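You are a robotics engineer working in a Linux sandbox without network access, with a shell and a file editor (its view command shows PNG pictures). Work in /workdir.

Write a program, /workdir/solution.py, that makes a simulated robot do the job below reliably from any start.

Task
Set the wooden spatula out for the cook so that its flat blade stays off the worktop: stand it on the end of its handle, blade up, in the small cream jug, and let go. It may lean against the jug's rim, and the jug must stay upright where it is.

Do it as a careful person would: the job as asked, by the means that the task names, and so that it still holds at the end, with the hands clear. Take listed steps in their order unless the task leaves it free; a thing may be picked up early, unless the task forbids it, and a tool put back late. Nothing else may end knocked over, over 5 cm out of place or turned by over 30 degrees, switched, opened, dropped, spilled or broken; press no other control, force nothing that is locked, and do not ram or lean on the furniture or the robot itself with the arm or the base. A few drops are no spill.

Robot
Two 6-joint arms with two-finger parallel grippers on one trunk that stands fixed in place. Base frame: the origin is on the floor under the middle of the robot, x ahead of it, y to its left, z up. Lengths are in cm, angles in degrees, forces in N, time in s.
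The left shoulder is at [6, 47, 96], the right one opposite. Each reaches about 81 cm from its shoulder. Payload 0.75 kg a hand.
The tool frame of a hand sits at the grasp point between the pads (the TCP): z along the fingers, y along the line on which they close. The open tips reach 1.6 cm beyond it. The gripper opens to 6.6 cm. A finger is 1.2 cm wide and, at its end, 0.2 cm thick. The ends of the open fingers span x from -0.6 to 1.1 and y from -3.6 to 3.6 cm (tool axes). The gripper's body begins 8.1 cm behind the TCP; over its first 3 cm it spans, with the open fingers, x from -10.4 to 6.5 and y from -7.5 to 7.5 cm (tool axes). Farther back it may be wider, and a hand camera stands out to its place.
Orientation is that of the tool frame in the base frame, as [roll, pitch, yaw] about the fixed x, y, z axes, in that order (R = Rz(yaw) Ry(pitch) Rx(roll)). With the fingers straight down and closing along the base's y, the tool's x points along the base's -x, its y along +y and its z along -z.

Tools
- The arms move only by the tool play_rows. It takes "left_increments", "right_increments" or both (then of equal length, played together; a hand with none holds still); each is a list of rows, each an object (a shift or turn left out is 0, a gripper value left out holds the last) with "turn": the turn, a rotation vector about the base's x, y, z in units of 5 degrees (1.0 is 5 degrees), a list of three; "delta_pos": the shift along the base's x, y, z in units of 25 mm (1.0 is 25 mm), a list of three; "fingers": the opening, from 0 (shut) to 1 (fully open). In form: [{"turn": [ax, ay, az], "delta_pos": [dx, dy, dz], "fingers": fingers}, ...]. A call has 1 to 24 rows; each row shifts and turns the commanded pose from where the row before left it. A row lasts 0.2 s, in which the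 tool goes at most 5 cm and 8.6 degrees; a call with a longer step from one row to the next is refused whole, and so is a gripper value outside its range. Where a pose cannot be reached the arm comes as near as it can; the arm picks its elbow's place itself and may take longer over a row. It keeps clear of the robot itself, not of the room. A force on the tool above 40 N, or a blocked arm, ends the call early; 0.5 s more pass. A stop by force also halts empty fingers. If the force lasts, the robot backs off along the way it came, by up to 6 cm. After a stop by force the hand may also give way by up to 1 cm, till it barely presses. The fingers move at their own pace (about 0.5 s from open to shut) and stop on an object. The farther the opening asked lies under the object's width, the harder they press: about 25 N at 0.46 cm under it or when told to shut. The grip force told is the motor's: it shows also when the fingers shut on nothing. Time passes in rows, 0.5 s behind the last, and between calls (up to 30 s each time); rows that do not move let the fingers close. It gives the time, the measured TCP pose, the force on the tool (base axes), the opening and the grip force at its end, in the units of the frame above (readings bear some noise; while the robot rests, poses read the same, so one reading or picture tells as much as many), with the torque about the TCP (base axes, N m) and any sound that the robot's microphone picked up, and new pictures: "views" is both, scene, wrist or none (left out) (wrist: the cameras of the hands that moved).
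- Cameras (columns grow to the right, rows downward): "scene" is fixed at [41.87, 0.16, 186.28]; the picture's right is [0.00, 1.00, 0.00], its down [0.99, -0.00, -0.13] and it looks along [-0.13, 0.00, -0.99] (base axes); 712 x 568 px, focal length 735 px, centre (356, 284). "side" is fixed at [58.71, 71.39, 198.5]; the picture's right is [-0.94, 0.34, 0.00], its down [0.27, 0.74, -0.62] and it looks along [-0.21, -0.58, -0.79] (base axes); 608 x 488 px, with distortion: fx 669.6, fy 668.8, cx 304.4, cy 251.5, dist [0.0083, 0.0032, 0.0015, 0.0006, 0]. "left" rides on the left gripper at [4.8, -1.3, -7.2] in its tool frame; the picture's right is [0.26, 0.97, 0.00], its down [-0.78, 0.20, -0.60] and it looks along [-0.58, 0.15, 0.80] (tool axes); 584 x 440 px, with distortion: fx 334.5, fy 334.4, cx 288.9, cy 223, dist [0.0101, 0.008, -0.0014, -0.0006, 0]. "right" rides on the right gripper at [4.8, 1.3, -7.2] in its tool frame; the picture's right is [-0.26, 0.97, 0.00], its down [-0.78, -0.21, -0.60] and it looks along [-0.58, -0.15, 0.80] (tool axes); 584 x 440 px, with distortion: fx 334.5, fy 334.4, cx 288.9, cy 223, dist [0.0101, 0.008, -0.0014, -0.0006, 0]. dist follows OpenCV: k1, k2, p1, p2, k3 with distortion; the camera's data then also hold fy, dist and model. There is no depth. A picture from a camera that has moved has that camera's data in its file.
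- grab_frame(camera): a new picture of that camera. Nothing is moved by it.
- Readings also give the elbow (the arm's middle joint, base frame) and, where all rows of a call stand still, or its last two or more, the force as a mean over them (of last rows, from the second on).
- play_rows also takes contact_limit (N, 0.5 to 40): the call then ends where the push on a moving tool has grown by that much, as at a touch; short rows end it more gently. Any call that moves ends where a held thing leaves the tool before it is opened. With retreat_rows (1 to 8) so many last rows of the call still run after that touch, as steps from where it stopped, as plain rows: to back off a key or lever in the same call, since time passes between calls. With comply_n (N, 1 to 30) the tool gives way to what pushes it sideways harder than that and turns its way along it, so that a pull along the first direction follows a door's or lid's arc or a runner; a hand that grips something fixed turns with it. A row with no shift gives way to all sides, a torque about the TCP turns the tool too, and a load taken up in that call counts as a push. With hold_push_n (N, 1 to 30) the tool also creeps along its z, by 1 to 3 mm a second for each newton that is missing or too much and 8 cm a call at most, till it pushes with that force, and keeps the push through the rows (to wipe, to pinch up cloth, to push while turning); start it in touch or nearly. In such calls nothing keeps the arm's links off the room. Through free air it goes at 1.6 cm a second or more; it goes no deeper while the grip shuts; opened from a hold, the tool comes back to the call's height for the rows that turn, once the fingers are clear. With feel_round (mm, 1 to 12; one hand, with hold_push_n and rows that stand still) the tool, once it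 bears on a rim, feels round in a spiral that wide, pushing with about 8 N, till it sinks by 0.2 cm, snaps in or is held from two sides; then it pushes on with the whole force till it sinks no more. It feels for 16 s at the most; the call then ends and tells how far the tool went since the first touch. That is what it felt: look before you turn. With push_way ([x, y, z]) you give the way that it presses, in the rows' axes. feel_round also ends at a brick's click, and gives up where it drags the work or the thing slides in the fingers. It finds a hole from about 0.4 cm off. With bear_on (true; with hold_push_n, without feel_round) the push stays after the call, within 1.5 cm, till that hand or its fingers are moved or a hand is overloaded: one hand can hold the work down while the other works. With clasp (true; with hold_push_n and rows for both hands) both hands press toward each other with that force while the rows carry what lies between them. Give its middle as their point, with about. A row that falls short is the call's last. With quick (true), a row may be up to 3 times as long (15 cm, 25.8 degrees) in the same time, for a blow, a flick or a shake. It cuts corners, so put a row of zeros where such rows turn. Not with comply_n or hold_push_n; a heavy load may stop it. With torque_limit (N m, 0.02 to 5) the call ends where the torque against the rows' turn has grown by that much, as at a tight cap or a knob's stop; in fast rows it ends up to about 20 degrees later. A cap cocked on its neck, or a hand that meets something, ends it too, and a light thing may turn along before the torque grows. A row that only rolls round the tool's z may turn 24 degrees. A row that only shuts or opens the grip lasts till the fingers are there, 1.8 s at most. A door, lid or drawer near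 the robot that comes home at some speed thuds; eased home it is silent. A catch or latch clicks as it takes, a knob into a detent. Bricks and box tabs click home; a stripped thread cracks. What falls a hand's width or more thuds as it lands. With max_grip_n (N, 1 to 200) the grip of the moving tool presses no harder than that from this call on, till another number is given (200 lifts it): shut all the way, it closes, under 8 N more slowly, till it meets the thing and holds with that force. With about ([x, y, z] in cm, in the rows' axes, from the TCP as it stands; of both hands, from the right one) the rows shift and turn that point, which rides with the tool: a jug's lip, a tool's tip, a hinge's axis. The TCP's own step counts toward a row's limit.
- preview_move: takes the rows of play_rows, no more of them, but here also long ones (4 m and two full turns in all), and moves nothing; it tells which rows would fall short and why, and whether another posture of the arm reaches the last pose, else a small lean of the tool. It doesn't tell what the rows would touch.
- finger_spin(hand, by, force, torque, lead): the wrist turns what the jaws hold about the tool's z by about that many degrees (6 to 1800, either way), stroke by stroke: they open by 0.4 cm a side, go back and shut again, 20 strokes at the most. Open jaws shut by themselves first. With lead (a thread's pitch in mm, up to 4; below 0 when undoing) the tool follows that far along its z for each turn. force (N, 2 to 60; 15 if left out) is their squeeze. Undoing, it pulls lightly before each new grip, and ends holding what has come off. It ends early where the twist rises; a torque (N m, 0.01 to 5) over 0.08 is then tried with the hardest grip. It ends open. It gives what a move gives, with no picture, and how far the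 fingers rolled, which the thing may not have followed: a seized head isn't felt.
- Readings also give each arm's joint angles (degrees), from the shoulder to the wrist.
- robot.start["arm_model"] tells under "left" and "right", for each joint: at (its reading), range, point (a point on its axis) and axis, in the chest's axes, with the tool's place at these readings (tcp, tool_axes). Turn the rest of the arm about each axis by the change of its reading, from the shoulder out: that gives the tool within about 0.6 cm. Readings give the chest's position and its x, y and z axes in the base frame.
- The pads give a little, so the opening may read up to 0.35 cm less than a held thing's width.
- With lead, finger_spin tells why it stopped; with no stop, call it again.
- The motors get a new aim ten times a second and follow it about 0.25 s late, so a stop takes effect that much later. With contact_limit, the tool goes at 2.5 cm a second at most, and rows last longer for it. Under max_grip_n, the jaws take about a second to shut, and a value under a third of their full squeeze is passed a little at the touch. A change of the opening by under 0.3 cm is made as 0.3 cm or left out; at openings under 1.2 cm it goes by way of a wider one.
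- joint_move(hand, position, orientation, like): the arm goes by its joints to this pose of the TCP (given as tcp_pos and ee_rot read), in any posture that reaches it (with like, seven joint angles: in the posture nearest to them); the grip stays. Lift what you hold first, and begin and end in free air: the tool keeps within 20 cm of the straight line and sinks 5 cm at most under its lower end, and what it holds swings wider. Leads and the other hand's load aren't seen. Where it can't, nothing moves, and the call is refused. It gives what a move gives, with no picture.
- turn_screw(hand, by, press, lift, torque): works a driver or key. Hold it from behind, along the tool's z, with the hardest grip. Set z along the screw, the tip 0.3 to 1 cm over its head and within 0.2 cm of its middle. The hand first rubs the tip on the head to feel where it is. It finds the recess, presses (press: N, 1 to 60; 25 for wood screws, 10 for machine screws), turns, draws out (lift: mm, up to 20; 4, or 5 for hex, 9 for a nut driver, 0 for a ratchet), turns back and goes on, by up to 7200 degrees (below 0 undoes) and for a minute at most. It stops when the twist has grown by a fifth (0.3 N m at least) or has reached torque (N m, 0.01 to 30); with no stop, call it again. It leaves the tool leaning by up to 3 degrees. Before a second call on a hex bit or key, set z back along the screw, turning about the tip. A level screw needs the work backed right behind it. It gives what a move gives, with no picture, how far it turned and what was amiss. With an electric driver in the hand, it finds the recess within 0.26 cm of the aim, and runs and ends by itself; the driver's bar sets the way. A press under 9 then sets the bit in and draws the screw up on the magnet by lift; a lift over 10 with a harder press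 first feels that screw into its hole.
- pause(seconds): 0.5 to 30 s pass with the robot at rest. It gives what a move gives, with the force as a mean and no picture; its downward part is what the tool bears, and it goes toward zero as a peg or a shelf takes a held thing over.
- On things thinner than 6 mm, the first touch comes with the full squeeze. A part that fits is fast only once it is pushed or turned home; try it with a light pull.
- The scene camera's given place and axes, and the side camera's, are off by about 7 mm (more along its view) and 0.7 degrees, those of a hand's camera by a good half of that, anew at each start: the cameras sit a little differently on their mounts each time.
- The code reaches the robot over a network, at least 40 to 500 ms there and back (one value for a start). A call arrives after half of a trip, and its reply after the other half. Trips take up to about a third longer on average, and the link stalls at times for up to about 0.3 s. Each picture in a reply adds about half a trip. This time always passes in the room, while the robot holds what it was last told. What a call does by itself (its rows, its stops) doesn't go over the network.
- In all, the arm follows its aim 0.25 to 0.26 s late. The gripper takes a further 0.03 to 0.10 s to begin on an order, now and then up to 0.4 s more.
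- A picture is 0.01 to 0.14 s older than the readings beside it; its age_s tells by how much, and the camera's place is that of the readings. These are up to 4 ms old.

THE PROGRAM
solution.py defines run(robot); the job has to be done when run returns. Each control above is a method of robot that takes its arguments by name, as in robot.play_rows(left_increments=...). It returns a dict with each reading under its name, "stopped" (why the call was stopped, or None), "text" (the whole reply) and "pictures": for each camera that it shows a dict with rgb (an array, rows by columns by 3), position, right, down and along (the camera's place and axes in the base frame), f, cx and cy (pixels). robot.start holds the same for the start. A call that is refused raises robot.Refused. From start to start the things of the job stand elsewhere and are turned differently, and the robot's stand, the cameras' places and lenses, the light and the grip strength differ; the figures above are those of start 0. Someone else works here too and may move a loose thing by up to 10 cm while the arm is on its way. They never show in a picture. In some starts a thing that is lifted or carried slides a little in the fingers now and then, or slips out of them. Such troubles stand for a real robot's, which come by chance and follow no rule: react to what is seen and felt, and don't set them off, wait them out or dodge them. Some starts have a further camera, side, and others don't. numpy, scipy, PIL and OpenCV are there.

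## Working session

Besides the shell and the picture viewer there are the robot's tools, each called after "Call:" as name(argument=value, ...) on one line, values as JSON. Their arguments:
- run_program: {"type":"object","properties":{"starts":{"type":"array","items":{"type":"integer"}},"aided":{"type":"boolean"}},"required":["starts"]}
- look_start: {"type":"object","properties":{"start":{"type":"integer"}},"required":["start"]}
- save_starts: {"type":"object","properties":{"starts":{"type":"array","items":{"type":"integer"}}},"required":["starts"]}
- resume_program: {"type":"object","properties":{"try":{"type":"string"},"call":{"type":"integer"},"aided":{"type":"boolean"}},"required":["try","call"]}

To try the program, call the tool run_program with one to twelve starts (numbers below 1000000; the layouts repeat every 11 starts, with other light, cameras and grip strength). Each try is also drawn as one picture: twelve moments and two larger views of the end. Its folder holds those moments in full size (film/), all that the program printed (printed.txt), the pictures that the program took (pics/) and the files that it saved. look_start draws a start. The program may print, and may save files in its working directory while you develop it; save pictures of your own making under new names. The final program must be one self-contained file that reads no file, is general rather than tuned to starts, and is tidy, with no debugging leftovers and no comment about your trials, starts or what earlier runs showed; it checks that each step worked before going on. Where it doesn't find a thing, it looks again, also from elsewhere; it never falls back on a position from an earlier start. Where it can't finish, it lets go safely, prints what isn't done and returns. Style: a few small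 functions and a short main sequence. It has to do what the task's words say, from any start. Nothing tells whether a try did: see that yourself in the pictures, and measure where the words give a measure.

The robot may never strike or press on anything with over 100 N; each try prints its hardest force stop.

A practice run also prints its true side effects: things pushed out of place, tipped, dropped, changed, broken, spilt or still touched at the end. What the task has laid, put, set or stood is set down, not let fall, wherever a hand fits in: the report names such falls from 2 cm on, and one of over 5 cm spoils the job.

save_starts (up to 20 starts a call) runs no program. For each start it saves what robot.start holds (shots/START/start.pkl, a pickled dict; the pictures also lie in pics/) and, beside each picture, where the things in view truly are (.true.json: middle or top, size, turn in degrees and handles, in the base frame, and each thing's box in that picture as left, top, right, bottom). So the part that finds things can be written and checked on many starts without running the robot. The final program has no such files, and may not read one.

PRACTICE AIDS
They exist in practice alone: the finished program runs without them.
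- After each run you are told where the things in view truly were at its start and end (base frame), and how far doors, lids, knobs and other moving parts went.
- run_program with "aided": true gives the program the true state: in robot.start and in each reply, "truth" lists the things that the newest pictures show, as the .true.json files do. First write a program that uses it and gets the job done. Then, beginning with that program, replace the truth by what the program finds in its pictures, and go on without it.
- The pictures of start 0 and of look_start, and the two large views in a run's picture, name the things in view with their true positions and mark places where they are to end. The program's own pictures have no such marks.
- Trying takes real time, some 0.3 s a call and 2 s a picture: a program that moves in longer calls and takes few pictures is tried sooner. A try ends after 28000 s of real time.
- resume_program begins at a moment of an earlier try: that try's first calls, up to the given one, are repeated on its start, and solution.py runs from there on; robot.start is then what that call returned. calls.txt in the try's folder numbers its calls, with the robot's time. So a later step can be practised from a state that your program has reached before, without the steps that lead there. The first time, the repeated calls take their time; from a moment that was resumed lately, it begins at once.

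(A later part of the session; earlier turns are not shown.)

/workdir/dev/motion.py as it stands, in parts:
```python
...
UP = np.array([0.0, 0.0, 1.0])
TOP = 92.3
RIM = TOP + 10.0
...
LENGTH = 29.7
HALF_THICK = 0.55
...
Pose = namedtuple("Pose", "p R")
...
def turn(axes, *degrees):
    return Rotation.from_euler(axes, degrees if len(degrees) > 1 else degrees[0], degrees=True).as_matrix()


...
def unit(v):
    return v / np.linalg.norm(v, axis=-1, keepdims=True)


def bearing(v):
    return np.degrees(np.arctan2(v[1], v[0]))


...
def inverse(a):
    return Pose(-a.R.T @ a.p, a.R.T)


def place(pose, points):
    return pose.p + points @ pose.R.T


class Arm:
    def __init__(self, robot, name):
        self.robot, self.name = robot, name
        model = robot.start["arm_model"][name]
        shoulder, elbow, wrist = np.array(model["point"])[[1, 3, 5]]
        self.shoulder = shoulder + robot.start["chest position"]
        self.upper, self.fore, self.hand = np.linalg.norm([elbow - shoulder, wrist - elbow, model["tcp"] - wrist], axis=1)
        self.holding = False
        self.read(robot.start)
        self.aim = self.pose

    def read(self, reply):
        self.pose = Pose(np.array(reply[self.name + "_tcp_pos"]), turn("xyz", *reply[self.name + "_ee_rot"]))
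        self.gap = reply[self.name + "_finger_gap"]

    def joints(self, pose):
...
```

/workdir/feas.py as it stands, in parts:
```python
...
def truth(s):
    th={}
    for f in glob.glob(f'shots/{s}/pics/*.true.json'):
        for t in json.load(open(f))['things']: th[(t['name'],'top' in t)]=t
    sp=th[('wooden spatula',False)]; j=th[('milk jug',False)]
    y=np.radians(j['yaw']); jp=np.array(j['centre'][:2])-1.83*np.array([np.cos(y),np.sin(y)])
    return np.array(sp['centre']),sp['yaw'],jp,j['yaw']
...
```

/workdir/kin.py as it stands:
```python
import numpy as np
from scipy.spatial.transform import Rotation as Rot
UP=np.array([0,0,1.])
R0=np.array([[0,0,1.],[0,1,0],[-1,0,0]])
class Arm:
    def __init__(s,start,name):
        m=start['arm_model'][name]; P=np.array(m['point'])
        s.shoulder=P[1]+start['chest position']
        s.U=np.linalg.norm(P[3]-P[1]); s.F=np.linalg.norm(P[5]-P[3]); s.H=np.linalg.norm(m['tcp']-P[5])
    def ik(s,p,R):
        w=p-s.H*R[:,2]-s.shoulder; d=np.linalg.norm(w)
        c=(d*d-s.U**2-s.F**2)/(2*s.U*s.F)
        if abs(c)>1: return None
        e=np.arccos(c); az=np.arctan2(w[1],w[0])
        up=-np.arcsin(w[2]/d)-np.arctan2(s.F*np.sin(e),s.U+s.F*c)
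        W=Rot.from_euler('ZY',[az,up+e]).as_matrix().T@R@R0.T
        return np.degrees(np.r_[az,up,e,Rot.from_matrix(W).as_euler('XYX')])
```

View /workdir/v/t.png

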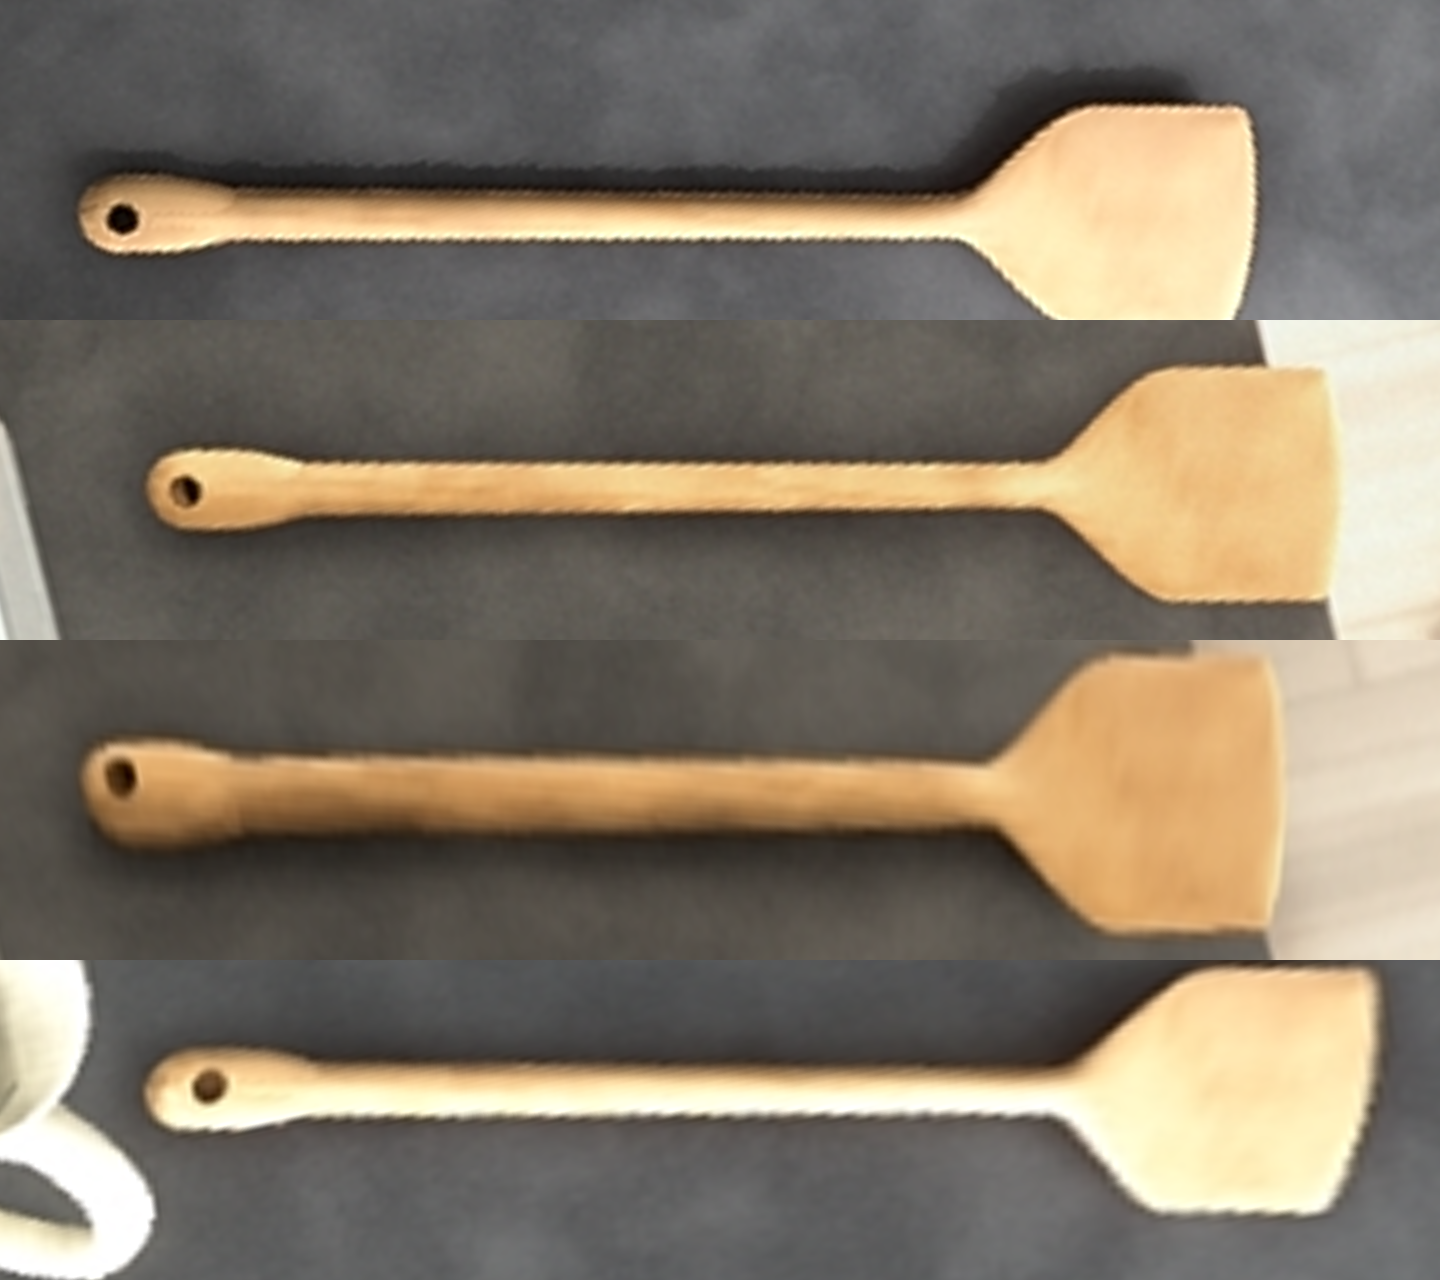

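```bash
cd /workdir; cat > dev/vision.py <<'E'
from motion import *

def rings(sections):
    """Outline rings of a body from (place along its x axis, half width, half thickness)."""
    angle = np.linspace(0, 2 * np.pi, 24, endpoint=False)
    return np.array([np.c_[np.full(24, x), w * np.cos(angle), t * np.sin(angle)] for x, w, t in sections])

HANDLE_SECTIONS = [(0, .1, .1), (.25, .6, .35), (.8, .92, .5), (2, .97, .55), (3, .85, .55), (3.8, .64, .55)]
SPATULA = rings(HANDLE_SECTIONS + [(22.3, .55, .5), (23, 1, .35), (24.6, 2.55, .25), (25.4, 2.85, .2), (29.3, 2.85, .15), (LENGTH, 1, .1)])

def project(camera, points):
    seen = (points - camera["position"]) @ np.array([camera["right"], camera["down"], camera["along"]]).T
    x, y = np.moveaxis(seen[..., :2] / np.maximum(seen[..., 2:], 1e-3), -1, 0).clip(-3, 3)
    k1, k2, p1, p2, _ = camera.get("dist", np.zeros(5))
    r = x * x + y * y
    gain = 1 + k1 * r + k2 * r * r
    u = x * gain + 2 * p1 * x * y + p2 * (r + 2 * x * x)
    v = y * gain + 2 * p2 * x * y + p1 * (r + 2 * y * y)
    return np.stack([camera["cx"] + camera["f"] * u, camera["cy"] + camera.get("fy", camera["f"]) * v], -1)

def tones(camera):
    rgb = camera["rgb"].astype(np.float32)
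    level = rgb.sum(2)
    low, high = np.percentile(level, [15, 55])
    r, g, b = np.moveaxis(rgb / rgb[(level >= low) & (level <= high)].mean(0), -1, 0)
    return (r - b) / (r + b + 1), np.log(g + 0.5) / 4

def slopes(image):
    image = cv2.GaussianBlur(image, (0, 0), 1.0)
    return np.nan_to_num(np.dstack(np.gradient(image)))

def edge_map(camera, tone, plane, half, cell, floor=0.015):
    u, v = np.meshgrid(*[np.arange(-n, n + 1) * cell for n in half])
    pixels = project(camera, place(plane, np.dstack([u, v, 0 * u]))).astype(np.float32)
    slope = slopes(cv2.remap(tone, pixels, None, cv2.INTER_LINEAR, borderValue=np.nan))
    peak = cv2.dilate(np.linalg.norm(slope, axis=2), np.ones((5, 5)))
    return slope / (peak[..., None] + floor)

def shadow(camera, plane, points):
    """Where the camera's rays through the points meet the plane, in the plane's axes."""
    eye, points = place(inverse(plane), camera["position"]), place(inverse(plane), points)
    return (eye + (points - eye) * eye[2] / (eye[2] - points[..., 2:]))[..., :2]

def stencil(outlines, size):
    mask = np.zeros((2 * size + 1,) * 2, np.uint8)
    fine = np.zeros((6 * size + 3,) * 2, np.uint8)
    for a, b in zip(outlines, outlines[1:]):
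        cv2.fillConvexPoly(fine, cv2.convexHull(np.round((np.r_[a, b] + size) * 3 + 1).astype(np.int32)), 255)
    slope = slopes(cv2.resize(fine, mask.shape, interpolation=cv2.INTER_AREA).astype(np.float32))
    length = np.linalg.norm(slope, axis=2)
    return slope * length.max() / np.sum(length ** 2)

def match(camera, tone, plane, reach, cell, body, poses):
    outlines = [shadow(camera, plane, place(pose, body)) / cell for pose in poses]
    size = int(np.abs(outlines).max()) + 5
    steps = np.round(np.array(reach) / cell).astype(int)
    edges = edge_map(camera, tone, plane, steps + size, cell)
    best = (-1, None)
    for pose, outline in zip(poses, outlines):
        _, score, _, at = cv2.minMaxLoc(cv2.matchTemplate(edges, stencil(outline, size), cv2.TM_CCORR))
        if score > best[0]:
            best = score, Pose(pose.p + plane.R[:, :2] @ (at - steps) * cell, pose.R)
    return best

def facing(camera, point):
    normal = unit(camera["position"] - point)
    across = unit(np.cross(UP, normal))
    return Pose(point, np.c_[across, np.cross(normal, across), normal])
E
cat > dev/shape_jug.py <<'E'
import sys,pickle; sys.path[:0]=['/workdir','/workdir/dev']
from vision import *
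from feas import truth
STAND=turn('Y',-90)
views=[]
for s,c in [(3,'side'),(12,'side'),(14,'side'),(13,'side'),(7,'side'),(11,'side'),(3,'scene'),(1,'scene'),(6,'scene'),(4,'side'),(9,'side'),(2,'side')]:
    d=pickle.load(open(f'shots/{s}/start.pkl','rb')); cam=d['pictures'][c]
    _,_,jp,_=truth(s); views.append((cam,tones(cam)[1],np.r_[jp,RIM]))
H=np.array([0.15,1.0,2.2,3.5,5,6.5,8,9,9.7]); r=np.array([2.6,3.1,3.55,3.75,3.5,3.0,2.6,2.6,2.8])
def body(H,r): return rings([(h-10,a,a) for h,a in zip(H,r)])
def total(H,r,show=False):
    out=[];ims=[]
    for cam,tone,m in views:
        sc,p=match(cam,tone,facing(cam,m),(2.5,2.5),0.1,body(H,r),[Pose(m,STAND)]); out.append(sc)
        if show:
            c=project(cam,p.p-4*UP); k=380/(cam['f']*15/np.linalg.norm(cam['position']-m))
            M=np.array([[k,0,190-k*c[0]],[0,k,190-k*c[1]]]); im=cv2.warpAffine(cam['rgb'][:,:,::-1].copy(),M,(380,380),flags=cv2.INTER_CUBIC)
            P=(project(cam,place(p,body(H,r)))-c)*k+190; mask=np.zeros((380,380),np.uint8)
            for a,b in zip(P,P[1:]): cv2.fillConvexPoly(mask,cv2.convexHull(np.r_[a,b].round().astype(np.int32)),1)
            cv2.drawContours(im,cv2.findContours(mask,0,1)[0],-1,(0,0,255),1); cv2.polylines(im,[P[-1].round().astype(np.int32)],True,(255,0,0),1); ims.append(im)
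    if show: cv2.imwrite('v/t.png',np.vstack([np.hstack(ims[i:i+4]) for i in range(0,12,4)])); print(np.round(out,2))
    return np.mean(out)
best=total(H,r)
for step in (0.15,0.15,0.07,0.07):
    for arr,idx in [(r,i) for i in range(len(r))]+[(H,len(H)-1)]:
        for d in (step,-step):
            arr[idx]+=d; t=total(H,r)
            if t>best: best=t; break
            arr[idx]-=d
    print(best,H,r.round(2))
total(H,r,True)
E
time python3 dev/shape_jug.py
```

```text
0.5470633506774902 [0.15 1.   2.2  3.5  5.   6.5  8.   9.   9.85] [2.75 3.25 3.7  3.75 3.5  3.15 2.75 2.75 2.95]
0.6222138901551565 [0.15 1.   2.2  3.5  5.   6.5  8.   9.   9.85] [2.9  3.25 3.7  3.75 3.5  3.3  2.9  2.9  3.1 ]
0.6379028509060541 [0.15 1.   2.2  3.5  5.   6.5  8.   9.   9.78] [2.97 3.18 3.63 3.75 3.57 3.23 2.97 2.97 3.1 ]
0.6390229637424151 [0.15 1.   2.2  3.5  5.   6.5  8.   9.   9.78] [2.97 3.18 3.63 3.75 3.57 3.23 3.04 3.04 3.1 ]
[0.69 0.68 0.49 0.54 0.46 0.55 0.79 0.68 0.67 0.54 0.74 0.84]
real	0m31.081s
user	0m30.905s
sys	0m0.301s
```

View /workdir/v/t.png

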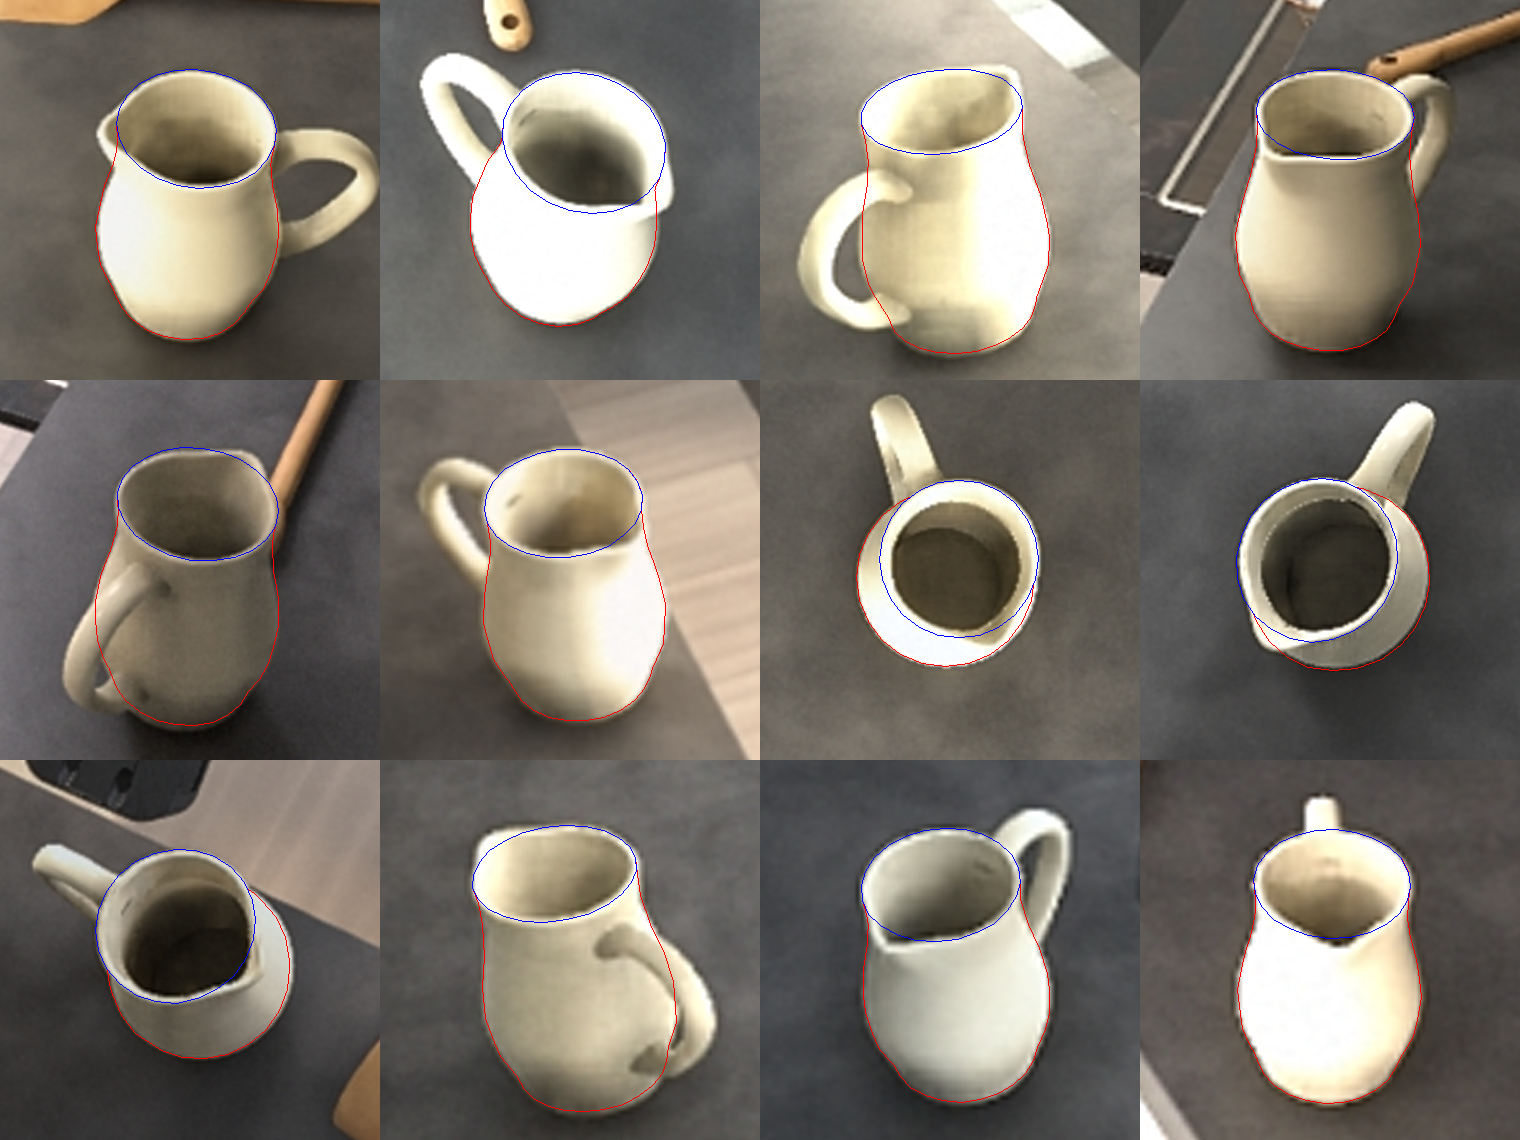

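```bash
cd /workdir; cat >> dev/vision.py <<'E'

JUG = rings([(h - 10, r, r) for h, r in [(.15, 2.95), (1, 3.2), (2.2, 3.62), (3.5, 3.75), (5, 3.57), (6.5, 3.23), (8, 3), (9, 3), (9.8, 3.1)]])
STANDING = turn("Y", -90)

def find_spatula(camera, centre=(48, 5), reach=(24, 48), yaws=range(0, 360, 3)):
    wood = tones(camera)[0]
    body = SPATULA - [LENGTH / 2, 0, 0]
    plane = Pose(np.r_[centre, TOP + HALF_THICK], np.eye(3))
    _, rough = match(camera, wood, plane, reach, 0.35, body, [Pose(plane.p, turn("Z", yaw)) for yaw in yaws])
    score, pose = match(camera, wood, Pose(rough.p, plane.R), (1.5, 1.5), 0.2, body, [Pose(rough.p, turn("Z", yaw) @ rough.R) for yaw in np.arange(-3, 3.1, 0.75)])
    return score, Pose(pose.p - LENGTH / 2 * pose.R[:, 0], pose.R)

def find_jug(camera, all=False):
    light = tones(camera)[1]
    def near(point, reach, cell):
        return match(camera, light, Pose(point, np.eye(3)), (reach, reach), cell, JUG, [Pose(point, STANDING)])
    rough = [near(np.array([x, y, RIM]), 8, 0.3) for x in (32, 46, 60) for y in range(-42, 43, 14)]
    fine = [near(pose.p, 2, 0.2) for _, pose in rough]
    return fine if all else max(fine, key=lambda f: f[0])
E
cat > dev/tglobal.py <<'E'
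import sys,pickle,time; sys.path[:0]=['/workdir','/workdir/dev']
from vision import *
from feas import truth
cv2.setNumThreads(1)
for s in range(int(sys.argv[1]),int(sys.argv[2])):
    d=pickle.load(open(f'shots/{s}/start.pkl','rb')); ce,yaw,jp,_=truth(s); line=f'{s:2d}'
    for c in ('scene','side','left'):
        if c not in d['pictures']: continue
        t=time.time(); sc,p=find_spatula(d['pictures'][c]); t=time.time()-t
        e=np.linalg.norm(p.p+14.85*p.R[:,0]-ce); a=(bearing(p.R[:,0])-yaw+180)%360-180
        line+=f' | {c} {sc:.2f} e{e:4.1f} a{a:4.0f}'
    line+=f' {t:.1f}s ||'
    for c in ('scene','side','right'):
        if c not in d['pictures']: continue
        t=time.time(); F=find_jug(d['pictures'][c],True); t=time.time()-t
        E=[np.linalg.norm(p.p[:2]-jp) for _,p in F]
        good=max([(f[0],e) for f,e in zip(F,E) if e<4],default=(0,0)); bad=max([f[0] for f,e in zip(F,E) if e>=4])
        line+=f' {c} {good[0]:.2f} e{good[1]:.1f} F{bad:.2f}'
    print(line,f'{t:.1f}s',flush=True)
E
(python3 dev/tglobal.py 0 20 > v/a.txt 2>&1 &  python3 dev/tglobal.py 20 40 > v/b.txt 2>&1; wait); cat v/a.txt v/b.txt
```

```text
 0 | scene 0.87 e 1.0 a  -0 | side 0.79 e 0.5 a  -0 | left 0.80 e 2.1 a  -5 4.5s || scene 0.53 e1.2 F0.45 side 0.56 e0.8 F0.32 right 0.70 e0.9 F0.32 1.0s
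 1 | scene 0.86 e 2.0 a   0 | side 0.81 e 0.2 a   0 | left 0.55 e 2.0 a  -1 4.7s || scene 0.64 e1.6 F0.29 side 0.64 e0.2 F0.32 right 0.64 e1.1 F0.35 1.2s
 2 | scene 0.80 e 2.2 a  -1 | side 0.75 e 0.9 a   0 | left 0.59 e 1.5 a  -3 3.5s || scene 0.78 e1.5 F0.26 side 0.81 e1.1 F0.33 right 0.00 e0.0 F0.25 1.0s
 3 | scene 0.82 e 0.5 a  -0 | side 0.81 e 1.1 a   0 | left 0.86 e 1.2 a  -2 4.4s || scene 0.76 e0.8 F0.39 side 0.65 e0.6 F0.23 right 0.44 e3.2 F0.30 1.1s
 4 | scene 0.72 e 2.1 a  -1 | side 0.85 e 0.3 a  -0 | left 0.48 e 2.6 a   2 4.2s || scene 0.68 e2.3 F0.39 side 0.53 e0.5 F0.41 right 0.52 e2.8 F0.35 0.8s
 5 | scene 0.90 e 1.3 a  -0 | side 0.89 e 0.8 a  -0 | left 0.58 e 2.9 a   4 3.8s || scene 0.67 e1.3 F0.30 side 0.00 e0.0 F0.47 right 0.83 e1.1 F0.29 0.9s
 6 | scene 0.76 e 1.2 a  -0 | side 0.82 e 0.2 a  -0 | left 0.61 e 1.0 a  -1 3.8s || scene 0.55 e0.9 F0.30 side 0.44 e0.7 F0.37 right 0.70 e0.3 F0.38 0.9s
 7 | scene 0.62 e 1.6 a  -0 | side 0.74 e 1.6 a   1 | left 0.74 e 0.7 a   3 4.3s || scene 0.67 e1.3 F0.32 side 0.45 e0.6 F0.29 right 0.60 e1.4 F0.27 0.8s
 8 | scene 0.50 e 1.6 a  -0 | side 0.71 e 0.3 a  -1 | left 0.41 e 2.1 a  -2 3.7s || scene 0.73 e1.6 F0.30 side 0.63 e0.6 F0.35 right 0.21 e3.9 F0.37 0.8s
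 9 | scene 0.88 e 1.0 a  -0 | side 0.89 e 0.5 a  -0 | left 0.79 e 1.3 a   3 3.6s || scene 0.56 e0.8 F0.35 side 0.70 e0.3 F0.35 right 0.66 e2.5 F0.28 0.8s
10 | scene 0.83 e 0.6 a  -0 | side 0.82 e 0.5 a  -1 | left 0.09 e44.3 a  75 3.6s || scene 0.59 e0.6 F0.25 side 0.70 e0.2 F0.37 right 0.73 e1.6 F0.32 0.9s
11 | scene 0.60 e 1.6 a  -2 | side 0.50 e 1.1 a  -3 | left 0.82 e 2.7 a  -6 3.6s || scene 0.56 e2.0 F0.30 side 0.50 e0.3 F0.32 right 0.75 e1.6 F0.26 0.8s
12 | scene 0.61 e 0.3 a  -1 | side 0.63 e 1.9 a  -1 | left 0.46 e 1.7 a  -2 4.2s || scene 0.60 e0.5 F0.37 side 0.66 e1.3 F0.29 right 0.67 e0.6 F0.29 0.8s
13 | scene 0.82 e 2.8 a  -1 | side 0.80 e 2.3 a   0 | left 0.71 e 2.2 a  -2 4.0s || scene 0.44 e2.2 F0.28 side 0.52 e2.0 F0.29 right 0.00 e2.9 F0.27 1.3s
14 | scene 0.77 e 1.2 a   0 | side 0.23 e 1.6 a   3 | left 0.86 e 0.4 a  -1 4.1s || scene 0.52 e1.3 F0.29 side 0.46 e0.1 F0.24 right 0.78 e1.2 F0.40 1.1s
15 | scene 0.66 e 1.1 a  -1 | side 0.78 e 0.6 a  -1 | left 0.44 e 2.4 a   2 4.4s || scene 0.67 e1.0 F0.31 side 0.68 e1.5 F0.46 right 0.54 e1.8 F0.34 0.9s
16 | scene 0.90 e 1.9 a  -0 | side 0.86 e 0.5 a  -0 | left 0.60 e 3.1 a   4 4.3s || scene 0.60 e1.7 F0.26 side 0.68 e0.2 F0.29 right 0.80 e1.1 F0.30 0.8s
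17 | scene 0.90 e 1.1 a  -0 | side 0.83 e 0.7 a  -0 | left 0.61 e 0.3 a  -1 3.7s || scene 0.41 e1.2 F0.34 side 0.00 e0.0 F0.33 right 0.57 e0.7 F0.26 1.0s
18 | scene 0.72 e 1.4 a  -1 | side 0.74 e 0.3 a   1 | left 0.68 e 1.1 a   5 3.9s || scene 0.72 e1.8 F0.34 side 0.58 e0.5 F0.29 right 0.71 e1.7 F0.32 0.9s
19 | scene 0.78 e 0.3 a  -1 | side 0.80 e 0.3 a  -0 | left 0.70 e 3.3 a  -1 3.9s || scene 0.62 e1.0 F0.32 side 0.72 e0.9 F0.32 right 0.50 e1.8 F0.30 0.9s
20 | scene 0.69 e 1.3 a   0 | side 0.84 e 0.9 a   0 | left 0.48 e43.2 a-108 4.7s || scene 0.67 e1.2 F0.32 side 0.49 e0.4 F0.33 right 0.68 e2.7 F0.33 1.0s
21 | scene 0.88 e 1.1 a   0 | side 0.87 e 0.6 a   1 | left 0.14 e42.7 a  74 4.5s || scene 0.51 e1.4 F0.32 side 0.00 e0.0 F0.30 right 0.77 e0.7 F0.30 1.1s
22 | scene 0.87 e 2.2 a   0 | side 0.67 e 1.1 a   0 | left 0.79 e 1.7 a  -5 3.5s || scene 0.48 e2.4 F0.34 side 0.60 e0.9 F0.27 right 0.71 e1.1 F0.25 0.8s
23 | scene 0.87 e 0.9 a   1 | side 0.81 e 0.7 a   0 | left 0.63 e 1.8 a  -2 4.0s || scene 0.59 e0.8 F0.27 side 0.64 e0.7 F0.33 right 0.66 e0.6 F0.31 0.9s
24 | scene 0.65 e 0.9 a  -1 | side 0.73 e 1.1 a   1 | left 0.60 e 1.9 a  -3 3.8s || scene 0.69 e1.1 F0.31 side 0.84 e0.6 F0.41 right 0.00 e0.0 F0.24 1.4s
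25 | scene 0.80 e 0.4 a  -1 | side 0.81 e 0.5 a  -0 | left 0.87 e 1.3 a  -1 3.6s || scene 0.61 e0.8 F0.33 side 0.46 e0.4 F0.27 right 0.77 e1.5 F0.38 0.9s
26 | scene 0.73 e 0.8 a  -1 | side 0.88 e 1.1 a   1 | left 0.53 e 2.6 a   3 4.0s || scene 0.71 e1.2 F0.36 side 0.48 e1.3 F0.29 right 0.59 e2.7 F0.33 0.8s
27 | scene 0.85 e 0.8 a   0 | side 0.84 e 1.0 a   0 | left 0.06 e30.4 a  14 3.9s || scene 0.70 e0.4 F0.27 side 0.72 e1.0 F0.25 right 0.80 e1.2 F0.31 0.8s
28 | scene 0.79 e 1.5 a  -0 | side 0.73 e 0.6 a  -0 | left 0.62 e 0.1 a  -1 4.1s || scene 0.73 e1.5 F0.34 side 0.63 e1.8 F0.34 right 0.68 e0.6 F0.34 0.9s
29 | scene 0.86 e 0.5 a  -0 | side 0.69 e 0.9 a  -0 | left 0.45 e 0.7 a   3 3.7s || scene 0.71 e0.2 F0.33 side 0.72 e0.5 F0.30 right 0.62 e1.5 F0.27 0.9s
30 | scene 0.67 e 1.6 a  -0 | side 0.55 e 1.5 a  -1 | left 0.65 e 2.8 a  -0 3.7s || scene 0.61 e1.1 F0.30 side 0.81 e1.3 F0.33 right 0.00 e0.0 F0.20 1.0s
31 | scene 0.80 e 1.4 a  -1 | side 0.77 e 1.3 a  -0 | left 0.64 e 1.3 a   3 3.6s || scene 0.68 e1.7 F0.31 side 0.65 e1.3 F0.31 right 0.73 e2.1 F0.39 0.8s
32 | scene 0.87 e 0.3 a   0 | side 0.88 e 0.9 a   0 | left 0.05 e43.4 a  71 3.8s || scene 0.66 e0.7 F0.30 side 0.26 e1.6 F0.31 right 0.70 e0.7 F0.38 0.9s
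33 | scene 0.83 e 2.1 a  -0 | side 0.81 e 0.5 a  -0 | left 0.83 e 2.1 a  -6 3.9s || scene 0.41 e1.5 F0.33 side 0.56 e0.9 F0.33 right 0.75 e1.0 F0.36 1.0s
34 | scene 0.88 e 0.5 a   0 | side 0.80 e 1.0 a   1 | left 0.51 e 1.8 a  -2 4.0s || scene 0.62 e0.5 F0.32 side 0.69 e1.1 F0.30 right 0.67 e1.2 F0.22 1.0s
35 | scene 0.85 e 0.5 a   0 | side 0.73 e 0.3 a   0 | left 0.57 e 2.2 a  -3 4.0s || scene 0.51 e0.1 F0.34 side 0.71 e0.7 F0.34 right 0.77 e0.9 F0.31 1.1s
36 | scene 0.82 e 0.4 a   0 | side 0.81 e 0.4 a  -0 | left 0.87 e 1.1 a  -2 4.0s || scene 0.75 e0.6 F0.37 side 0.53 e1.0 F0.30 right 0.81 e1.5 F0.39 0.9s
37 | scene 0.51 e 1.0 a  -1 | side 0.63 e 0.5 a  -2 | left 0.50 e 2.0 a  -0 4.1s || scene 0.70 e1.3 F0.31 side 0.70 e1.9 F0.38 right 0.60 e2.4 F0.36 0.8s
38 | scene 0.83 e 0.7 a  -0 | side 0.83 e 0.5 a  -0 | left 0.06 e36.8 a -94 3.9s || scene 0.61 e0.2 F0.26 side 0.63 e0.3 F0.35 right 0.59 e1.8 F0.31 0.9s
39 | scene 0.68 e 1.7 a  -0 | side 0.86 e 0.2 a  -0 | left 0.59 e 0.5 a  -0 3.6s || scene 0.57 e1.8 F0.26 side 0.40 e0.3 F0.31 right 0.41 e0.3 F0.28 0.8s
```

```bash
cd /workdir; cat > dev/jerr.py <<'E'
import sys,pickle,re; sys.path[:0]=['/workdir','/workdir/dev']
from motion import *
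class Rb: pass
for run in sys.argv[1:]:
    L=pickle.load(open(run+'/log.pkl','rb')); rb=Rb(); rb.start=L[0][1]; arm=Arm(rb,'left')
    reps=[r for t,r in L if t=='left']; lines=[l for l in open(run+'/printed.txt') if ' left p=' in l]
    prev=None
    for r,l in zip(reps,lines):
        g=lambda k:np.array(re.search(k+r'=\[([^\]]*)\]',l).group(1).split(),float)
        arm.read(r); aim=Pose(arm.pose.p-g('err'),Rotation.from_rotvec(-g('rot'),degrees=True).as_matrix()@arm.pose.R)
        qa,qm=arm.joints(aim),arm.joints(arm.pose)
        if prev is not None: print(r['t'],'dcmd',(qa-prev).round(1),'  meas-cmd',(qm-qa).round(1),' dz',g('err')[2])
        prev=qa
E
python3 -c "import numpy" ; python3 - <<'E'
import numpy as np,sys,runpy
np.set_printoptions(suppress=True,linewidth=200,formatter={'float':lambda x:f'{x:6.1f}'})
sys.argv=['x','/workdir/runs/003_start4','/workdir/runs/003_start0']; runpy.run_path('/workdir/dev/jerr.py')
E
```

```text
11.7 dcmd [ -35.3   26.2   -5.4   18.7  -31.1   12.2]   meas-cmd [   0.8   -0.1   -0.8   -1.2    2.5    0.9]  dz 0.33
13.4 dcmd [  -0.0    9.3   -0.0    0.1    0.1   -0.0]   meas-cmd [   0.7   -0.5   -0.6   -1.3    2.0    0.9]  dz 0.65
14.8 dcmd [   0.0   -0.1    0.1   -0.0   -0.1    0.0]   meas-cmd [   0.7   -0.2   -0.7   -1.1    2.2    0.9]  dz 0.52
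15.8 dcmd [  -0.0    3.2   -0.8    0.0    1.2   -0.0]   meas-cmd [   0.6   -0.5    0.0   -1.0    1.6    0.8]  dz 0.38
16.6 dcmd [   0.0    0.3    0.6   -0.0   -0.9    0.0]   meas-cmd [   0.6   -0.4   -0.6   -1.0    1.9    0.7]  dz 0.62
17.4 dcmd [  -0.0    0.2    0.6    0.0   -0.9   -0.0]   meas-cmd [   0.6   -0.5   -0.8   -1.1    2.0    0.8]  dz 0.77
18.2 dcmd [   0.0    0.3    0.6   -0.0   -0.9    0.0]   meas-cmd [   0.6   -0.6   -1.2   -1.0    2.4    0.9]  dz 1.06
19.0 dcmd [  -0.0    0.3    0.5    0.0   -0.8   -0.0]   meas-cmd [   0.6   -1.1   -1.4   -0.9    2.8    1.0]  dz 1.56
20.0 dcmd [   0.0   -0.9   -1.7   -0.0    2.6    0.0]   meas-cmd [   0.6   -0.2    0.0   -1.0    1.5    0.8]  dz 0.13
21.2 dcmd [  -0.0    0.0   -0.0    0.0    0.0   -0.0]   meas-cmd [   0.6   -0.1   -0.3   -1.2    2.0    1.0]  dz 0.24
30.7 dcmd [  -4.5   23.6  -53.0  -83.7  -44.5   21.7]   meas-cmd [   0.6    0.9   -1.0    1.4    2.0   -1.6]  dz -0.73
36.6 dcmd [   1.0   -6.0   10.5   -8.5    0.9    9.5]   meas-cmd [   0.1    3.7   -2.2    1.6    1.0   -1.9]  dz -2.97
37.8 dcmd [   0.6    0.1   -3.3    5.4    0.5   -6.4]   meas-cmd [   0.2    3.2   -0.8    0.7    1.2   -1.1]  dz -3.39
39.1 dcmd [  -0.3   -0.1    6.3  -10.7   -0.0   12.4]   meas-cmd [   0.5    3.4   -1.3    1.3    1.5   -1.4]  dz -3.24
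40.5 dcmd [  -0.6    1.1    5.9  -11.7    1.0   13.7]   meas-cmd [   0.6    2.3   -1.3    1.7    1.1   -1.8]  dz -1.92
41.9 dcmd [  -0.1    2.6    2.7   -7.8    2.1    9.2]   meas-cmd [   0.5    0.2   -0.7    1.5    0.8   -1.4]  dz 0.22
43.2 dcmd [   0.0    2.2    2.2   -5.6    2.2    6.7]   meas-cmd [   0.4   -0.0   -0.6    1.5    0.8   -1.3]  dz 0.39
46.2 dcmd [   0.0    0.0   -0.0    0.0    0.1    0.1]   meas-cmd [   0.3    0.0    0.0    0.9    0.9   -1.0]  dz -0.07
48.8 dcmd [   7.8  -21.1   32.1   -3.3   12.2    7.4]   meas-cmd [   0.2    2.5   -1.0    1.3    0.7   -1.6]  dz -2.01
14.5 dcmd [ -34.1   35.3  -18.0   18.7  -26.6   57.4]   meas-cmd [   0.3    0.3   -1.6   -0.5    2.9    0.2]  dz 0.44
17.0 dcmd [   0.0    8.5   -0.0   -0.0    0.1    0.0]   meas-cmd [   0.0    0.3   -1.5   -0.2    2.6   -0.0]  dz 0.51
18.8 dcmd [   0.0   -0.0   -0.0   -0.0    0.0    0.0]   meas-cmd [   0.1    0.4   -1.4   -0.2    2.4   -0.0]  dz 0.39
20.0 dcmd [  -0.0    3.0   -0.7   -0.0    1.0   -0.0]   meas-cmd [   0.0    0.3   -0.7   -0.2    2.0   -0.0]  dz 0.15
21.0 dcmd [  -0.0    0.2    0.7    0.0   -0.9   -0.0]   meas-cmd [   0.1    0.2   -1.3   -0.1    2.6   -0.0]  dz 0.48
21.9 dcmd [   0.0    0.3    0.6   -0.0   -0.8    0.0]   meas-cmd [   0.0    0.2   -1.4   -0.1    2.6   -0.0]  dz 0.56
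22.9 dcmd [   0.0    0.3    0.5   -0.0   -0.8    0.0]   meas-cmd [   0.1    0.0   -1.5   -0.1    2.7   -0.0]  dz 0.77
23.9 dcmd [  -0.0    0.2    0.7    0.0   -0.9   -0.0]   meas-cmd [   0.1   -0.5   -1.7   -0.2    2.9    0.0]  dz 1.24
24.9 dcmd [   0.0   -0.6   -1.4   -0.0    2.1    0.0]   meas-cmd [   0.1    0.2   -0.5   -0.2    2.2    0.0]  dz 0.08
26.2 dcmd [  -0.0    0.0   -0.1    0.0    0.1   -0.0]   meas-cmd [   0.1    0.3   -0.7   -0.2    2.5    0.1]  dz 0.11
37.4 dcmd [  -9.3    4.5  -27.8  -79.0  -33.8  -27.1]   meas-cmd [   0.4    0.8   -0.9    1.1    1.5   -1.3]  dz -0.61
45.4 dcmd [  -0.4    4.9   -4.4   -0.4   -0.4    0.6]   meas-cmd [   0.5    0.8   -0.8    0.9    1.5   -1.5]  dz -0.66
46.8 dcmd [  -0.1   -0.4    2.4   -2.1   -0.5    2.8]   meas-cmd [   0.5    1.4   -1.5    0.7    1.4   -1.1]  dz -0.71
48.5 dcmd [  -0.0   -1.5    9.2   -8.6   -0.6   11.6]   meas-cmd [   0.4    2.7   -0.8    0.8    1.2   -1.1]  dz -2.77
50.1 dcmd [   0.0    0.0    4.0   -4.5    0.2    6.1]   meas-cmd [   0.4    2.5   -0.7    0.9    1.0   -1.2]  dz -2.5
51.6 dcmd [  -0.1    0.4    4.6   -5.6    0.5    7.4]   meas-cmd [   0.4    2.2   -0.8    1.3    0.5   -1.4]  dz -2.15
53.0 dcmd [  -0.0    0.8    0.9   -1.8    0.3    2.4]   meas-cmd [   0.4    1.4   -0.8    1.2    0.7   -1.3]  dz -1.2
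56.4 dcmd [  -0.0   -0.0   -0.0    0.0   -0.0    0.1]   meas-cmd [   0.3    1.3   -0.5    0.8    1.0   -0.9]  dz -1.19
59.4 dcmd [  10.7  -17.3   24.2   -1.5   11.6    6.0]   meas-cmd [   0.0    2.2   -0.8    0.6    0.6   -1.3]  dz -1.67
```

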